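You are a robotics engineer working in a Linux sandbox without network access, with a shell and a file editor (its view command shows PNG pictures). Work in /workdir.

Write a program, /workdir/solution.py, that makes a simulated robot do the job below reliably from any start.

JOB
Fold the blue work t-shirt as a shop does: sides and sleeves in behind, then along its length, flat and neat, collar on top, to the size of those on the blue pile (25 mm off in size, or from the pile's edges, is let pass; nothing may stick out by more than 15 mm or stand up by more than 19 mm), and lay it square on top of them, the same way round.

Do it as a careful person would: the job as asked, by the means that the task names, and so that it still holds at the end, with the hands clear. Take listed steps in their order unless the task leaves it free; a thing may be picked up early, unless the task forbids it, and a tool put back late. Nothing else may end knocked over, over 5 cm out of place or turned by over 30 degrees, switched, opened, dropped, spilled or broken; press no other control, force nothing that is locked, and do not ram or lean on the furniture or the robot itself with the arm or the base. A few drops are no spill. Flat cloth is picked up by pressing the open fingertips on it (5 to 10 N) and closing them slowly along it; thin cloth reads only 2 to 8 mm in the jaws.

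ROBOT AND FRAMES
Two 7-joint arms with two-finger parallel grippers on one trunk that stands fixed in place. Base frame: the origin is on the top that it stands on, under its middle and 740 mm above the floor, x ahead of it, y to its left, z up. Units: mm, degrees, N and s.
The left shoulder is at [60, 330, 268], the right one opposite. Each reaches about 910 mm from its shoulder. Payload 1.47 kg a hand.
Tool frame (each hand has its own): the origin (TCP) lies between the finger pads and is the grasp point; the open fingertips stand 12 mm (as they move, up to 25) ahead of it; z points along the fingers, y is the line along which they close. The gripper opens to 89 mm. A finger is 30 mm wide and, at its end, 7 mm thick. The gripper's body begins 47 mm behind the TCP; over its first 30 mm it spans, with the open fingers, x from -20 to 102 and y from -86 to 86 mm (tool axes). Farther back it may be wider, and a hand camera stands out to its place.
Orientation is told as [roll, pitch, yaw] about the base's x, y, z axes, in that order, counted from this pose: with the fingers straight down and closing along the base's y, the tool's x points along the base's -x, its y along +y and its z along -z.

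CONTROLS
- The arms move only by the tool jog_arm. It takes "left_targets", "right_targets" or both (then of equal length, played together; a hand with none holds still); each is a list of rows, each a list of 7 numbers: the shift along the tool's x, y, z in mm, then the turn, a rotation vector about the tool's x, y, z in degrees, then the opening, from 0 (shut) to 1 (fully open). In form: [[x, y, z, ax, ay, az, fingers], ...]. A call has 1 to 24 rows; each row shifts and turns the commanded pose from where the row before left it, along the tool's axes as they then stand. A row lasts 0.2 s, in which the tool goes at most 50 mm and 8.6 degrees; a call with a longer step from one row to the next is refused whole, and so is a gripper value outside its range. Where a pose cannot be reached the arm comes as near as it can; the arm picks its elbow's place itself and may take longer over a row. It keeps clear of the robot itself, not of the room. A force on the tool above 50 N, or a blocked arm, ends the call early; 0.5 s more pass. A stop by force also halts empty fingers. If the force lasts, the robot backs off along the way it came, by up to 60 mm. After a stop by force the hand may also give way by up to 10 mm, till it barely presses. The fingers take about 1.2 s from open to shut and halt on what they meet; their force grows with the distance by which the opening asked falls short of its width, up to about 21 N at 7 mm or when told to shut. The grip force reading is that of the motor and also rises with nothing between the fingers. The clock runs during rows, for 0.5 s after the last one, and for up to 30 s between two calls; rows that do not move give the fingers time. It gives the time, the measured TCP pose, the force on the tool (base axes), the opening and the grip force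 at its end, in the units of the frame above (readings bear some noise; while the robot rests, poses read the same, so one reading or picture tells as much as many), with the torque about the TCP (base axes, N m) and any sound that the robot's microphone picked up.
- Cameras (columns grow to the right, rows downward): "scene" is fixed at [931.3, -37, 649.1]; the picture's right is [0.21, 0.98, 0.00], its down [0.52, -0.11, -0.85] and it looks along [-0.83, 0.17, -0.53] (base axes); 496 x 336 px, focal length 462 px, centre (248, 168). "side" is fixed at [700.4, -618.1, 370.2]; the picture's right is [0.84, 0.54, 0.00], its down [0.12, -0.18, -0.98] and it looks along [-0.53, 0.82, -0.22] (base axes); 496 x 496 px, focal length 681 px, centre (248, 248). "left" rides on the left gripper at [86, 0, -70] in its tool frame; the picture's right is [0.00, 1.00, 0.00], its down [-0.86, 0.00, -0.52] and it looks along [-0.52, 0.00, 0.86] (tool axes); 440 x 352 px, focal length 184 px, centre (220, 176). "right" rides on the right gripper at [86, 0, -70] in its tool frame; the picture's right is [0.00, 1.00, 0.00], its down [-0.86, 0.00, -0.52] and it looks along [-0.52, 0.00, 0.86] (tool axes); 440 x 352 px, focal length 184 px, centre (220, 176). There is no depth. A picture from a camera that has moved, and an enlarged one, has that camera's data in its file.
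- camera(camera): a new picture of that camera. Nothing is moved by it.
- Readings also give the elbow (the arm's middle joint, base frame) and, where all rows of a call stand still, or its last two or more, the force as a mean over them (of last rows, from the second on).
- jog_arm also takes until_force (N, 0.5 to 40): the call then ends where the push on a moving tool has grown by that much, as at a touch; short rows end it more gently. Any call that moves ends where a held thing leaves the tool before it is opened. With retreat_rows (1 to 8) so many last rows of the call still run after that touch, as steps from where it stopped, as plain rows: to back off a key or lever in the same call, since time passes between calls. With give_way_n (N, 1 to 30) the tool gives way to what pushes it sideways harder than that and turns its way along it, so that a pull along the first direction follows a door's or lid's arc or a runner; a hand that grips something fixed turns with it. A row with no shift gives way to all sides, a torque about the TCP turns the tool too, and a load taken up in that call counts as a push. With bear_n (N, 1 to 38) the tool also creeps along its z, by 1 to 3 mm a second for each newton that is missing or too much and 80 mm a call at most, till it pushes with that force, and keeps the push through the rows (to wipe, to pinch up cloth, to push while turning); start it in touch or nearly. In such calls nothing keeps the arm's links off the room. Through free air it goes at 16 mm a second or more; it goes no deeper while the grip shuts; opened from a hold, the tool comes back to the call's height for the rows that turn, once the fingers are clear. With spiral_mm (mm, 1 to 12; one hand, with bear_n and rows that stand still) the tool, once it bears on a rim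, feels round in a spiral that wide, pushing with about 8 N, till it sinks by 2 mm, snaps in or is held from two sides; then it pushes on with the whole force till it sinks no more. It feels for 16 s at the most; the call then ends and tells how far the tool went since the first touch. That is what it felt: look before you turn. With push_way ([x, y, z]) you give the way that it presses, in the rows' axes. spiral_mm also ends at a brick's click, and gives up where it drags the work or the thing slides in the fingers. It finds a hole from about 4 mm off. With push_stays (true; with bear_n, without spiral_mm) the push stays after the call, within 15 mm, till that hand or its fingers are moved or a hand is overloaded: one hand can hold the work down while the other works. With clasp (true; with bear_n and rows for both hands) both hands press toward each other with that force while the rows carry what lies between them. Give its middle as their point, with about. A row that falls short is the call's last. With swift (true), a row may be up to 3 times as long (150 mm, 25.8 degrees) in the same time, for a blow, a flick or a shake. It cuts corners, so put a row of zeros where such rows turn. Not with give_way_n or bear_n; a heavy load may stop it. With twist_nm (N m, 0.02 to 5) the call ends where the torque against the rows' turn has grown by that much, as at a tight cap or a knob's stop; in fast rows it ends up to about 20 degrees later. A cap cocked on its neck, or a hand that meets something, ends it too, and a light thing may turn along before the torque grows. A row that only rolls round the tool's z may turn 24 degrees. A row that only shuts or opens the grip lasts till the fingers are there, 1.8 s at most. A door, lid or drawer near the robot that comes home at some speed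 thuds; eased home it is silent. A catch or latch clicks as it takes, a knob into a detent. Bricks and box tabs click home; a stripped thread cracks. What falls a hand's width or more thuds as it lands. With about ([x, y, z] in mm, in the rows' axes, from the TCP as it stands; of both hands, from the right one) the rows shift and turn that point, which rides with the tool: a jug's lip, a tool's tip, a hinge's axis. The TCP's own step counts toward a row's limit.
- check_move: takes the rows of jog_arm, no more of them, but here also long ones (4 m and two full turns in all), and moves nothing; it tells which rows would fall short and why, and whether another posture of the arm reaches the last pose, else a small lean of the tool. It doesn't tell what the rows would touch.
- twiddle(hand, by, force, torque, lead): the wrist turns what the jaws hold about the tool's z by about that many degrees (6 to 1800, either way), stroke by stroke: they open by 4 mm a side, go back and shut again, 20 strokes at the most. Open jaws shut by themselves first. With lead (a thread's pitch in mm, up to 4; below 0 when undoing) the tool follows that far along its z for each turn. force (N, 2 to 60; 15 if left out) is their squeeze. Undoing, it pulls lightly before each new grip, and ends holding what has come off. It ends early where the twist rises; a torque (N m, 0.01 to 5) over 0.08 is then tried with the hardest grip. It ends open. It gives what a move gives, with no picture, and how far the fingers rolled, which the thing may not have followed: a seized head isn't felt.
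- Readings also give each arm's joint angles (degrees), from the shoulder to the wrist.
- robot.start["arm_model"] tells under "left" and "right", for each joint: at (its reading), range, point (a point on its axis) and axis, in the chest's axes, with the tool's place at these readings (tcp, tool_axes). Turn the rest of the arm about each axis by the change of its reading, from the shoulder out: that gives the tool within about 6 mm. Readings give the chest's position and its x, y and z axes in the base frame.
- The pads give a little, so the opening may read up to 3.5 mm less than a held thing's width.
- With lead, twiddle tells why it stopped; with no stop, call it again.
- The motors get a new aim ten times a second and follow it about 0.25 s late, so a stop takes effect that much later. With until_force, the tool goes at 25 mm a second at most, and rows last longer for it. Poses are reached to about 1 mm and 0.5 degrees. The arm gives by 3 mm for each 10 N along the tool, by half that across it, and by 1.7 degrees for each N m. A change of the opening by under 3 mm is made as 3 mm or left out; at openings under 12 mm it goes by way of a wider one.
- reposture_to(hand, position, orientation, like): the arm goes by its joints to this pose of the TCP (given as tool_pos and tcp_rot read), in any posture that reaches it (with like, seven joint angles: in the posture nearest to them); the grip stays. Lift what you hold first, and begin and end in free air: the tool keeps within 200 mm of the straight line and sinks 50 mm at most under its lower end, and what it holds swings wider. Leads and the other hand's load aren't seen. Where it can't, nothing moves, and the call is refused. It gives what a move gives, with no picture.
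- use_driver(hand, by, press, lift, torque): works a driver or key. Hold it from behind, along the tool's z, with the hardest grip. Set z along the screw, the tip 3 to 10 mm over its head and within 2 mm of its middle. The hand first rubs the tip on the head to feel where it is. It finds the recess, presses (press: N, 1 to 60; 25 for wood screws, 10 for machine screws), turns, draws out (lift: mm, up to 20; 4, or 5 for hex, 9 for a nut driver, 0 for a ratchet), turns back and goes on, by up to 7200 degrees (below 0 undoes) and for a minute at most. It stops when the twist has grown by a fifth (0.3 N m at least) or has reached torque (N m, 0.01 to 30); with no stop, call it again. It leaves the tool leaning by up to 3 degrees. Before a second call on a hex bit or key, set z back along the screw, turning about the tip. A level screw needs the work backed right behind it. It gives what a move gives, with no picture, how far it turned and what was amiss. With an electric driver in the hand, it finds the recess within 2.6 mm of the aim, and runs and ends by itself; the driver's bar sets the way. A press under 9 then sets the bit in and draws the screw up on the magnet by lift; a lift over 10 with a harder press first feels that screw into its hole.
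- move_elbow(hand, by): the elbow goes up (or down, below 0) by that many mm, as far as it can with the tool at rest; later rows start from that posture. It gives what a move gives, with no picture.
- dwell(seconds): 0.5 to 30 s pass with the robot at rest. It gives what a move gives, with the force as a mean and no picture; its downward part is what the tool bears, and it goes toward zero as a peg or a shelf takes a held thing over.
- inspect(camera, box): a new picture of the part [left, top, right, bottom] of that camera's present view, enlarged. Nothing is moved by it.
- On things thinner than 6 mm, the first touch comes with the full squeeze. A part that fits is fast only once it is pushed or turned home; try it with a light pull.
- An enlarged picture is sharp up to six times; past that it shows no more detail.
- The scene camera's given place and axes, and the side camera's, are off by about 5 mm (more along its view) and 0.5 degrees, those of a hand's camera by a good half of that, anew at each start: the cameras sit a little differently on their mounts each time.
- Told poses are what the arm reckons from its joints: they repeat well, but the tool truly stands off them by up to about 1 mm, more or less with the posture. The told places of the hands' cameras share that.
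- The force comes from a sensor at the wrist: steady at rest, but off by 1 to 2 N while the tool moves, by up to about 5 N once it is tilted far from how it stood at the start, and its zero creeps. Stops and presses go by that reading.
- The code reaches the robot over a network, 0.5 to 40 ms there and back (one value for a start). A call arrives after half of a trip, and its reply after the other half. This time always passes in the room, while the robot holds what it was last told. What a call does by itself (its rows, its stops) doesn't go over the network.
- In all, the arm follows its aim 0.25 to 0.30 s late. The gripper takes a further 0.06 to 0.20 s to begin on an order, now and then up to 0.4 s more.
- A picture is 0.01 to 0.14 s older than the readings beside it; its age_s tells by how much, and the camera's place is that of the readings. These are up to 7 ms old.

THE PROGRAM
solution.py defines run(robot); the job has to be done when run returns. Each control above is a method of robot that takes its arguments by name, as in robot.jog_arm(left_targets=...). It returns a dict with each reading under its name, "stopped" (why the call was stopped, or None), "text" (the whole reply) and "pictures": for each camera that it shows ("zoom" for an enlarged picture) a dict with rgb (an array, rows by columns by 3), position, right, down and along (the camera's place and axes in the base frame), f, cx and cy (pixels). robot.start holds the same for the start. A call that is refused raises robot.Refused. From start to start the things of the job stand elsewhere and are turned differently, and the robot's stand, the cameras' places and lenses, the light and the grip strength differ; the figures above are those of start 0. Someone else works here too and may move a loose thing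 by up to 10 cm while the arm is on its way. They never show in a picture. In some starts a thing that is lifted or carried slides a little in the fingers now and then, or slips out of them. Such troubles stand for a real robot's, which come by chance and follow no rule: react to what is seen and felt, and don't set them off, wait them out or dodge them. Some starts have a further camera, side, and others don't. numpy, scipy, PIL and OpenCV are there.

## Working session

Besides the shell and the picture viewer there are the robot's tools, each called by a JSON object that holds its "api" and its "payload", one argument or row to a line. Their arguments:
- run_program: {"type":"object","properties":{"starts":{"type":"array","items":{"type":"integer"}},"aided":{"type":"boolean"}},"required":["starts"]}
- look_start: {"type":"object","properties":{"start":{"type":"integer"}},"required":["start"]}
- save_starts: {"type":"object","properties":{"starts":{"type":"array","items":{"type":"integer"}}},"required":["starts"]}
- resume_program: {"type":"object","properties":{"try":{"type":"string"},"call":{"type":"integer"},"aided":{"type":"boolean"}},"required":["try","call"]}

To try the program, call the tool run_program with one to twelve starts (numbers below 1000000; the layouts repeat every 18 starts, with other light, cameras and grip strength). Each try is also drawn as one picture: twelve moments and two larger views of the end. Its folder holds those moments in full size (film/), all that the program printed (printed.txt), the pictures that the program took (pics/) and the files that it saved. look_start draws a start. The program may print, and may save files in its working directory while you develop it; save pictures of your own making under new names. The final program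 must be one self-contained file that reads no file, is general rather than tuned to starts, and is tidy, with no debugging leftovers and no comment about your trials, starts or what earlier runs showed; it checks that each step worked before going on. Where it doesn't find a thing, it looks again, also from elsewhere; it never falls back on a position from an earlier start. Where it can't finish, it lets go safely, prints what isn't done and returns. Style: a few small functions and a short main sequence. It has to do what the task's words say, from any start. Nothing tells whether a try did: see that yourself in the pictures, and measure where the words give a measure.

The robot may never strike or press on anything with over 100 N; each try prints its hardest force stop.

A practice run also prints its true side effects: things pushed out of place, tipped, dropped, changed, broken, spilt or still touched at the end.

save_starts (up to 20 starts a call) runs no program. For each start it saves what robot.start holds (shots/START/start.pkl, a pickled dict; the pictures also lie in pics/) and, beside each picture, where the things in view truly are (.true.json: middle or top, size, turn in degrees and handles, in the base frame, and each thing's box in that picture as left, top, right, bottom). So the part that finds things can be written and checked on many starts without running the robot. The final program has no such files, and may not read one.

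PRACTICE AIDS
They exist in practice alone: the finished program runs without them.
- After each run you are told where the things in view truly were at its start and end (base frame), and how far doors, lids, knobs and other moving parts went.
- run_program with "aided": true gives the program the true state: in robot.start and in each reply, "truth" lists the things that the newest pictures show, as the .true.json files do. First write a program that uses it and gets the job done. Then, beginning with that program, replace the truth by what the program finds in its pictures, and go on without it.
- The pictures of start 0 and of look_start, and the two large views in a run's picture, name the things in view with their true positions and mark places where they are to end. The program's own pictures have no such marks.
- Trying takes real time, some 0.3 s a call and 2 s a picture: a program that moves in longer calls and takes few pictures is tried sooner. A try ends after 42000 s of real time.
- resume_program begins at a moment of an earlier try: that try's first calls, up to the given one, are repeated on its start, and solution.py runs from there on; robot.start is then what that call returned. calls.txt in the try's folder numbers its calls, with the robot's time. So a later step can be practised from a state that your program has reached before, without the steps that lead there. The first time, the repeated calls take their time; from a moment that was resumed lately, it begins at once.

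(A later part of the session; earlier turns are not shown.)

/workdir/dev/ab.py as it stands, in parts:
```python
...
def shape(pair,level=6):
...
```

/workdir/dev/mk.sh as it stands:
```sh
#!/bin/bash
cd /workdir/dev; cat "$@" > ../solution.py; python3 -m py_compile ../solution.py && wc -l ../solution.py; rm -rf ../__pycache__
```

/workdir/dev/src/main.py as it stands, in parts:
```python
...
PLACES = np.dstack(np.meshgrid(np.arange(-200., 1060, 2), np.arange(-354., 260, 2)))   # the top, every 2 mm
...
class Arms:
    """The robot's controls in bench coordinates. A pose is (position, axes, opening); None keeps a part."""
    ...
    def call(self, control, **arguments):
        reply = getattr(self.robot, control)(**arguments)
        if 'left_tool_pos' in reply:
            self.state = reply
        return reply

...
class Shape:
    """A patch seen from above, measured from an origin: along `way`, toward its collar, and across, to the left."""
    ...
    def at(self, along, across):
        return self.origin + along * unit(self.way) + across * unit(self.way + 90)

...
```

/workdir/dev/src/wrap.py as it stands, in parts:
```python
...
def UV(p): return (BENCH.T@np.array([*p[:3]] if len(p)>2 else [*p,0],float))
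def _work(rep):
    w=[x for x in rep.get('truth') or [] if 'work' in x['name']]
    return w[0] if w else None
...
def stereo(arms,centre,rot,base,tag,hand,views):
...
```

View /workdir/dev/o.png

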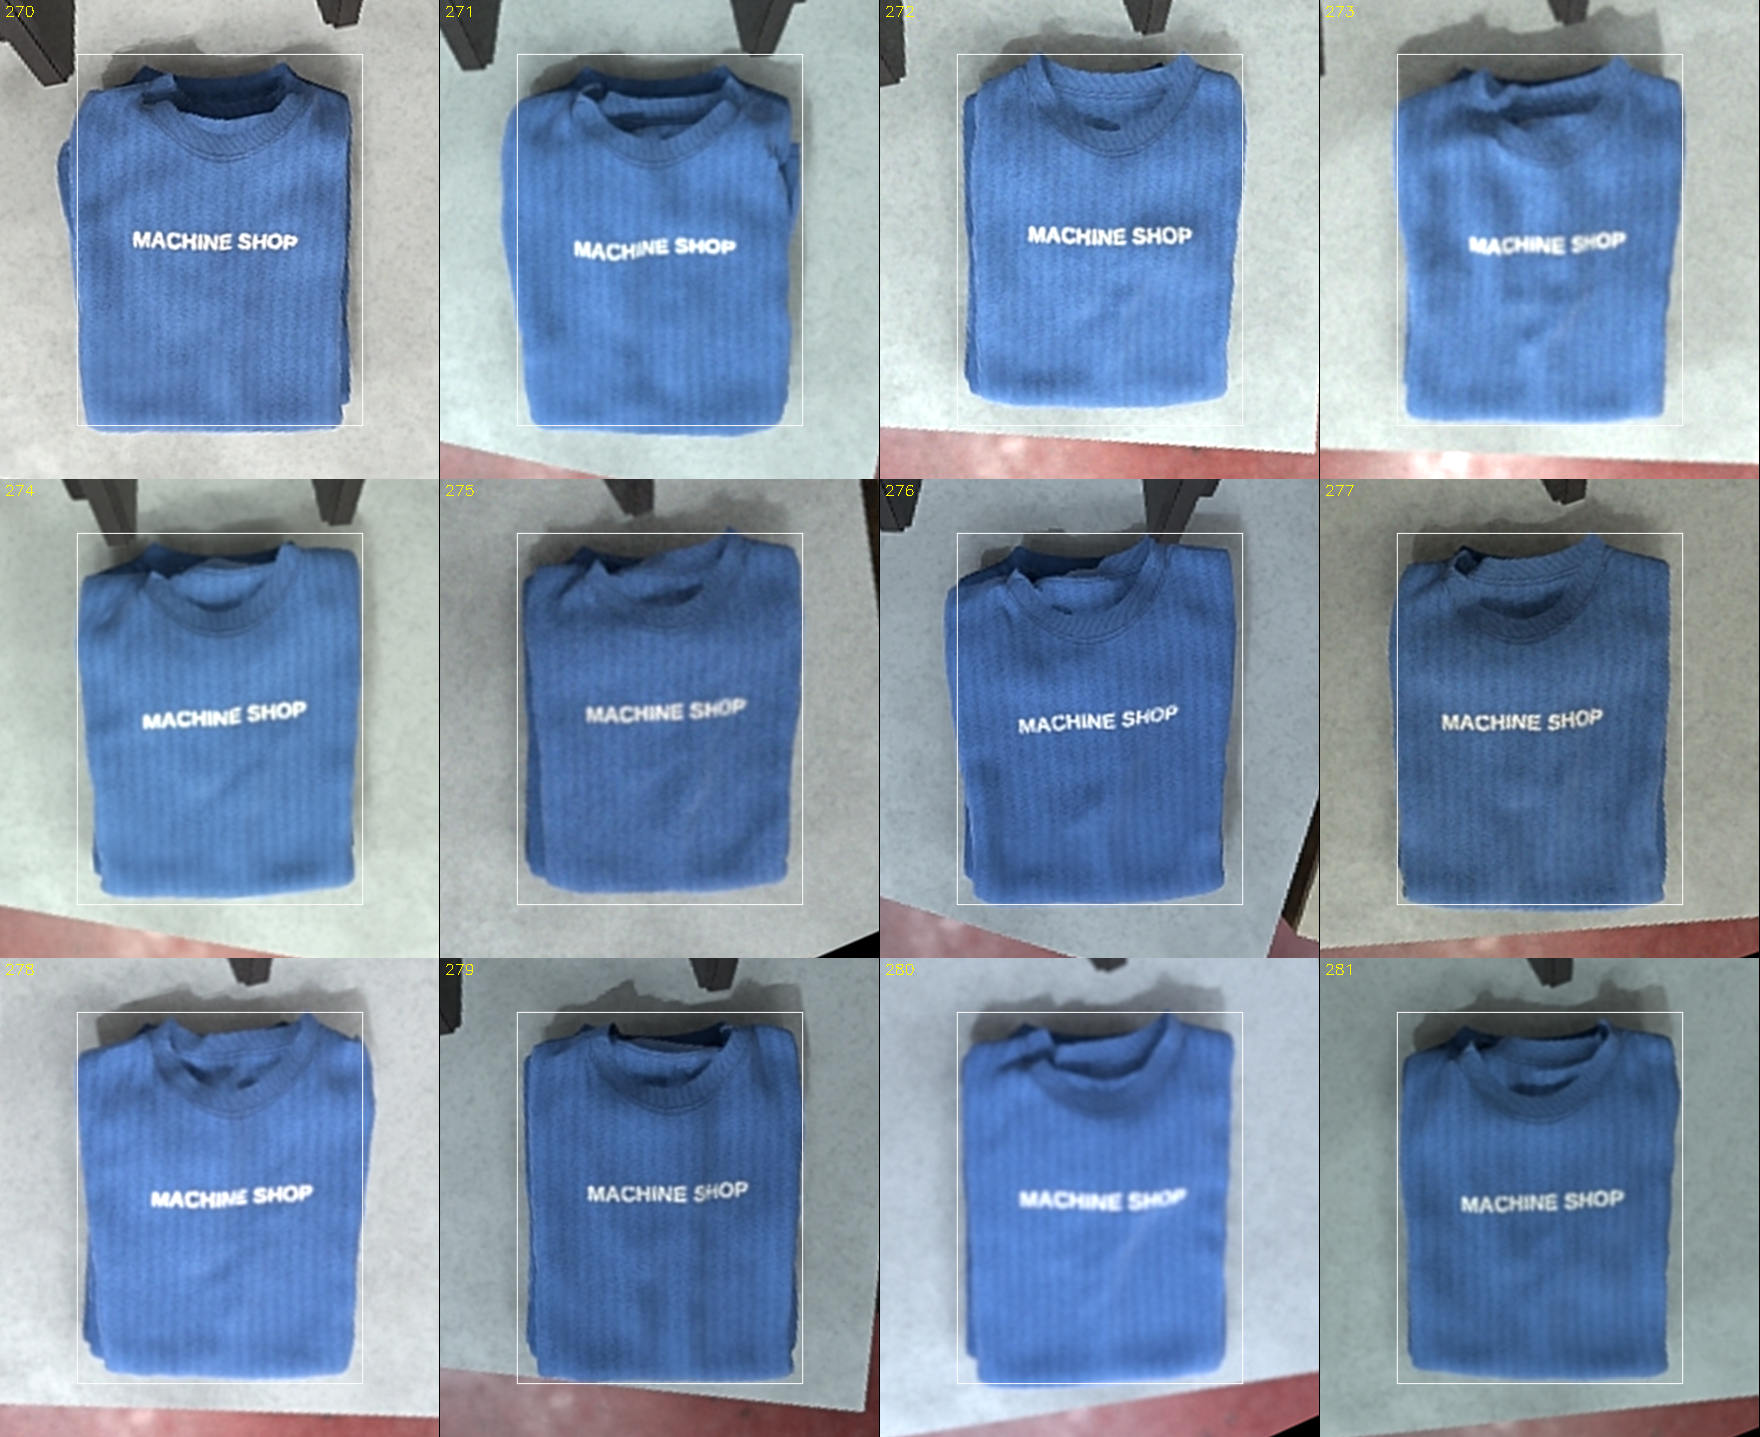

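```bash
cd /workdir/dev && ls src; cat src/expU.py; tail -3 ../runs/033_start281/calls.txt | cut -c1-200; for d in ../runs/033_*; do echo $d $(tail -1 $d/calls.txt | cut -c1-80); done; ls ../runs/033_start281 ../runs/033_start281/film; ls ../runs/032_start268
```

```text
core.py
core_old.py
dev.py
exp1.py
expD.py
expE.py
expT.py
expU.py
expbase.py
main.py
main_021.py
main_022.py
main_023.py
main_024.py
main_025.py
main_026.py
main_028.py
main_dev.py
main_facedown.py
main_faceup.py
probe.py
see.py
var.py
wrap.py
wrap_facedown.py
wrap_faceup.py
def peek(arms,note):
    arms.log('PEEK',note)
    for c in ('scene','side','left','right'):
        try: r=arms.call('camera',camera=c)
        except arms.robot.Refused: continue
        w=_work(r)
        if w and c=='left':
            L=lambda k:(*np.round(arms.P.local(UV(k)[:2])).astype(int).tolist(),round(k[2]-39))
            arms.log('   T own',[L(k) for k in w['own_corners']],'neck',L(w['neck']),'corners',[L(k) for k in w['corners']])
def finish(arms,pile,tag):
    arms.set_fingers(HANDS, 0.3)
    back, aside = unit(pile.way + 180), unit(pile.way + 90)
    arms.move(**{hand: [(arms.pose(hand)[0] + [*(25 * back + 10 * aside), 12], None, None),
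                          (arms.pose(hand)[0] + [*(35 * back + 40 * aside), 90], None, None)] for hand in HANDS})
    arms.move(right=[tips_at((350, -300), 220, facing(0, (40, 0)))])
    shot(arms,pile,tag)
def run(robot):
    global LAND
    arms=Arms(robot); pile=arms.P=P0((718.1,-56.2),103.1,272,355); span=132; arms.tag='D'
    LAND=((170,355),(185,325),(145,296))
    first,*rest=drape(pile,span)
    carry(arms,[astride((500, -40), 400, 5, span, LEAN + 4), first], 40)
    carry(arms,rest[:3],36); peek(arms,'mid')
    carry(arms,rest[3:],36)
    finish(arms,pile,'laid')
113 249.7 s jog_arm
114 251.7 s reposture_to
115 251.7 s camera
../runs/033_start270 115 246.0 s camera
../runs/033_start271 104 237.6 s camera
../runs/033_start272 105 237.3 s camera
../runs/033_start273 104 237.5 s camera
../runs/033_start274 108 234.1 s camera
../runs/033_start275 118 253.2 s camera
../runs/033_start276 104 241.4 s camera
../runs/033_start277 104 234.8 s camera
../runs/033_start278 107 239.7 s camera
../runs/033_start279 106 234.5 s camera
../runs/033_start280 119 262.2 s camera
../runs/033_start281 115 251.7 s camera
../runs/033_start281:
calls.txt
film
film.png
pics
printed.txt
solution.py

../runs/033_start281/film:
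00_0s.png
01_19s.png
02_35s.png
03_58s.png
04_80s.png
05_95s.png
06_116s.png
07_130s.png
08_159s.png
09_191s.png
10_213s.png
11_252s.png
calls.txt
film
film.png
log.txt
pics
printed.txt
solution.py
stereo.pkl
```

View /workdir/runs/033_start270/film.png

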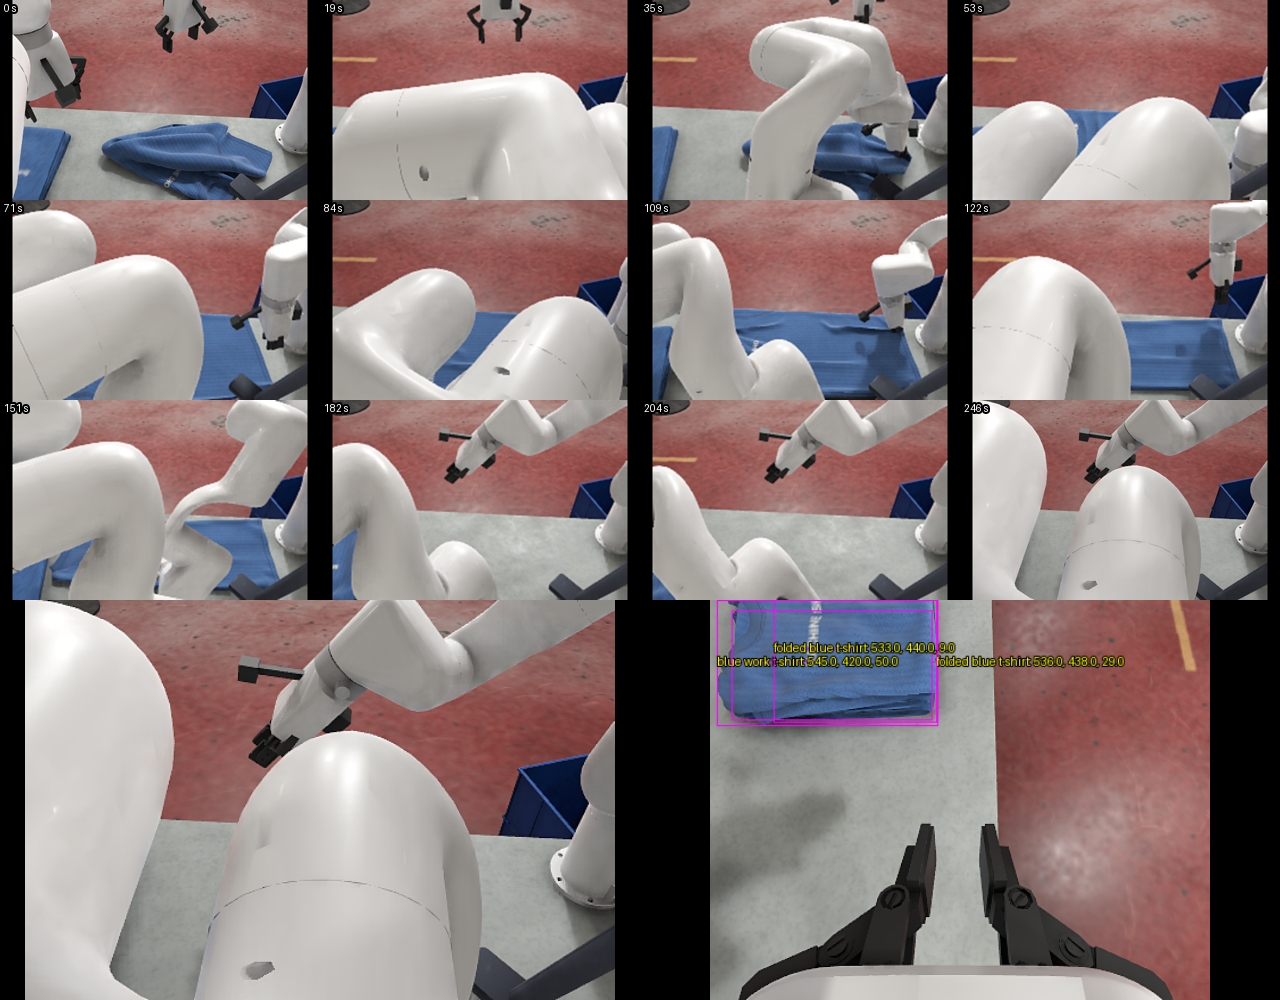

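```bash
cd /workdir/dev && cat > src/expM.py <<'E'


def run(robot):
    arms=Arms(robot); arms.tag='M'
    r=arms.call('camera',camera='left')
    w=_work(r); f=[x for x in r.get('truth') or [] if 'folded' in x['name']]
    print(w); print(f)
    pile=Shape(np.zeros(PLACES.shape[:2],bool),UV(f[0]['centre'])[:2],f[0]['yaw']-45+90)
    views=[(pile.at(a,c),-60) for a,c in ((130,70),(130,-70),(10,-70),(10,70),(-100,70),(-100,-70))]
    stereo(arms,pile.origin,pile.way-90,39,'end','left',views)
E
./mk.sh src/main.py src/wrap.py src/expM.py
```

```text
834 ../solution.py
```

{"api": "resume_program", "payload": {
  "try": "033_start272",
  "call": 105,
  "aided": true
}}

```text
start 272: the program ran to its end; ended at 250 s after 14 calls; force stops 0; side effects: none; picture: runs/034_start272/film.png
truly, at the start (base frame, mm): blue work t-shirt middle [302.0, 102.0, 17.0], its own corners (two of the hem, then the upper outer ends) [[306.0, -102.0, 2.0], [327.0, 81.0, 6.0], [339.0, 0.0, 1.0], [133.0, -120.0, 3.0]], the middle of its top edge [102.0, 93.0, 6.0], 29% lying open; folded blue t-shirt middle [636.0, 474.0, 29.0], turned 47.0 degrees; folded blue t-shirt middle [628.0, 473.0, 9.0], turned 45.0 degrees
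truly, at the end (base frame, mm): blue work t-shirt middle [647.0, 471.0, 51.0], its own corners (two of the hem, then the upper outer ends) [[516.0, 519.0, 47.0], [590.0, 598.0, 43.0], [537.0, 479.0, 64.0], [604.0, 541.0, 44.0]], the middle of its top edge [524.0, 593.0, 41.0], 27% lying open; folded blue t-shirt middle [639.0, 471.0, 29.0], turned 49.0 degrees; folded blue t-shirt middle [636.0, 474.0, 9.0], turned 46.0 degrees
{'name': 'blue work t-shirt', 'centre': [647.0, 471.0, 51.0], 'corners': [[847.0, 461.0, 47.0], [617.0, 686.0, 40.0], [443.0, 485.0, 41.0], [680.0, 276.0, 49.0]], 'top_z': 71.0, 'own_corners': [[516.0, 519.0, 47.0], [590.0, 598.0, 43.0], [537.0, 479.0, 64.0], [604.0, 541.0, 44.0]], 'lies_open': 0.27, 'neck': [524.0, 593.0, 41.0]}
[{'name': 'folded blue t-shirt', 'centre': [639.0, 471.0, 29.0], 'size': [286.0, 372.0, 20.0], 'yaw': 49.0, 'tilt': 0, 'foot_top_z': [20.0, 39.0]}, {'name': 'folded blue t-shirt', 'centre': [636.0, 474.0, 9.0], 'size': [286.0, 372.0, 20.0], 'yaw': 46.0, 'tilt': 0, 'foot_top_z': [-4.0, 22.0]}]
```

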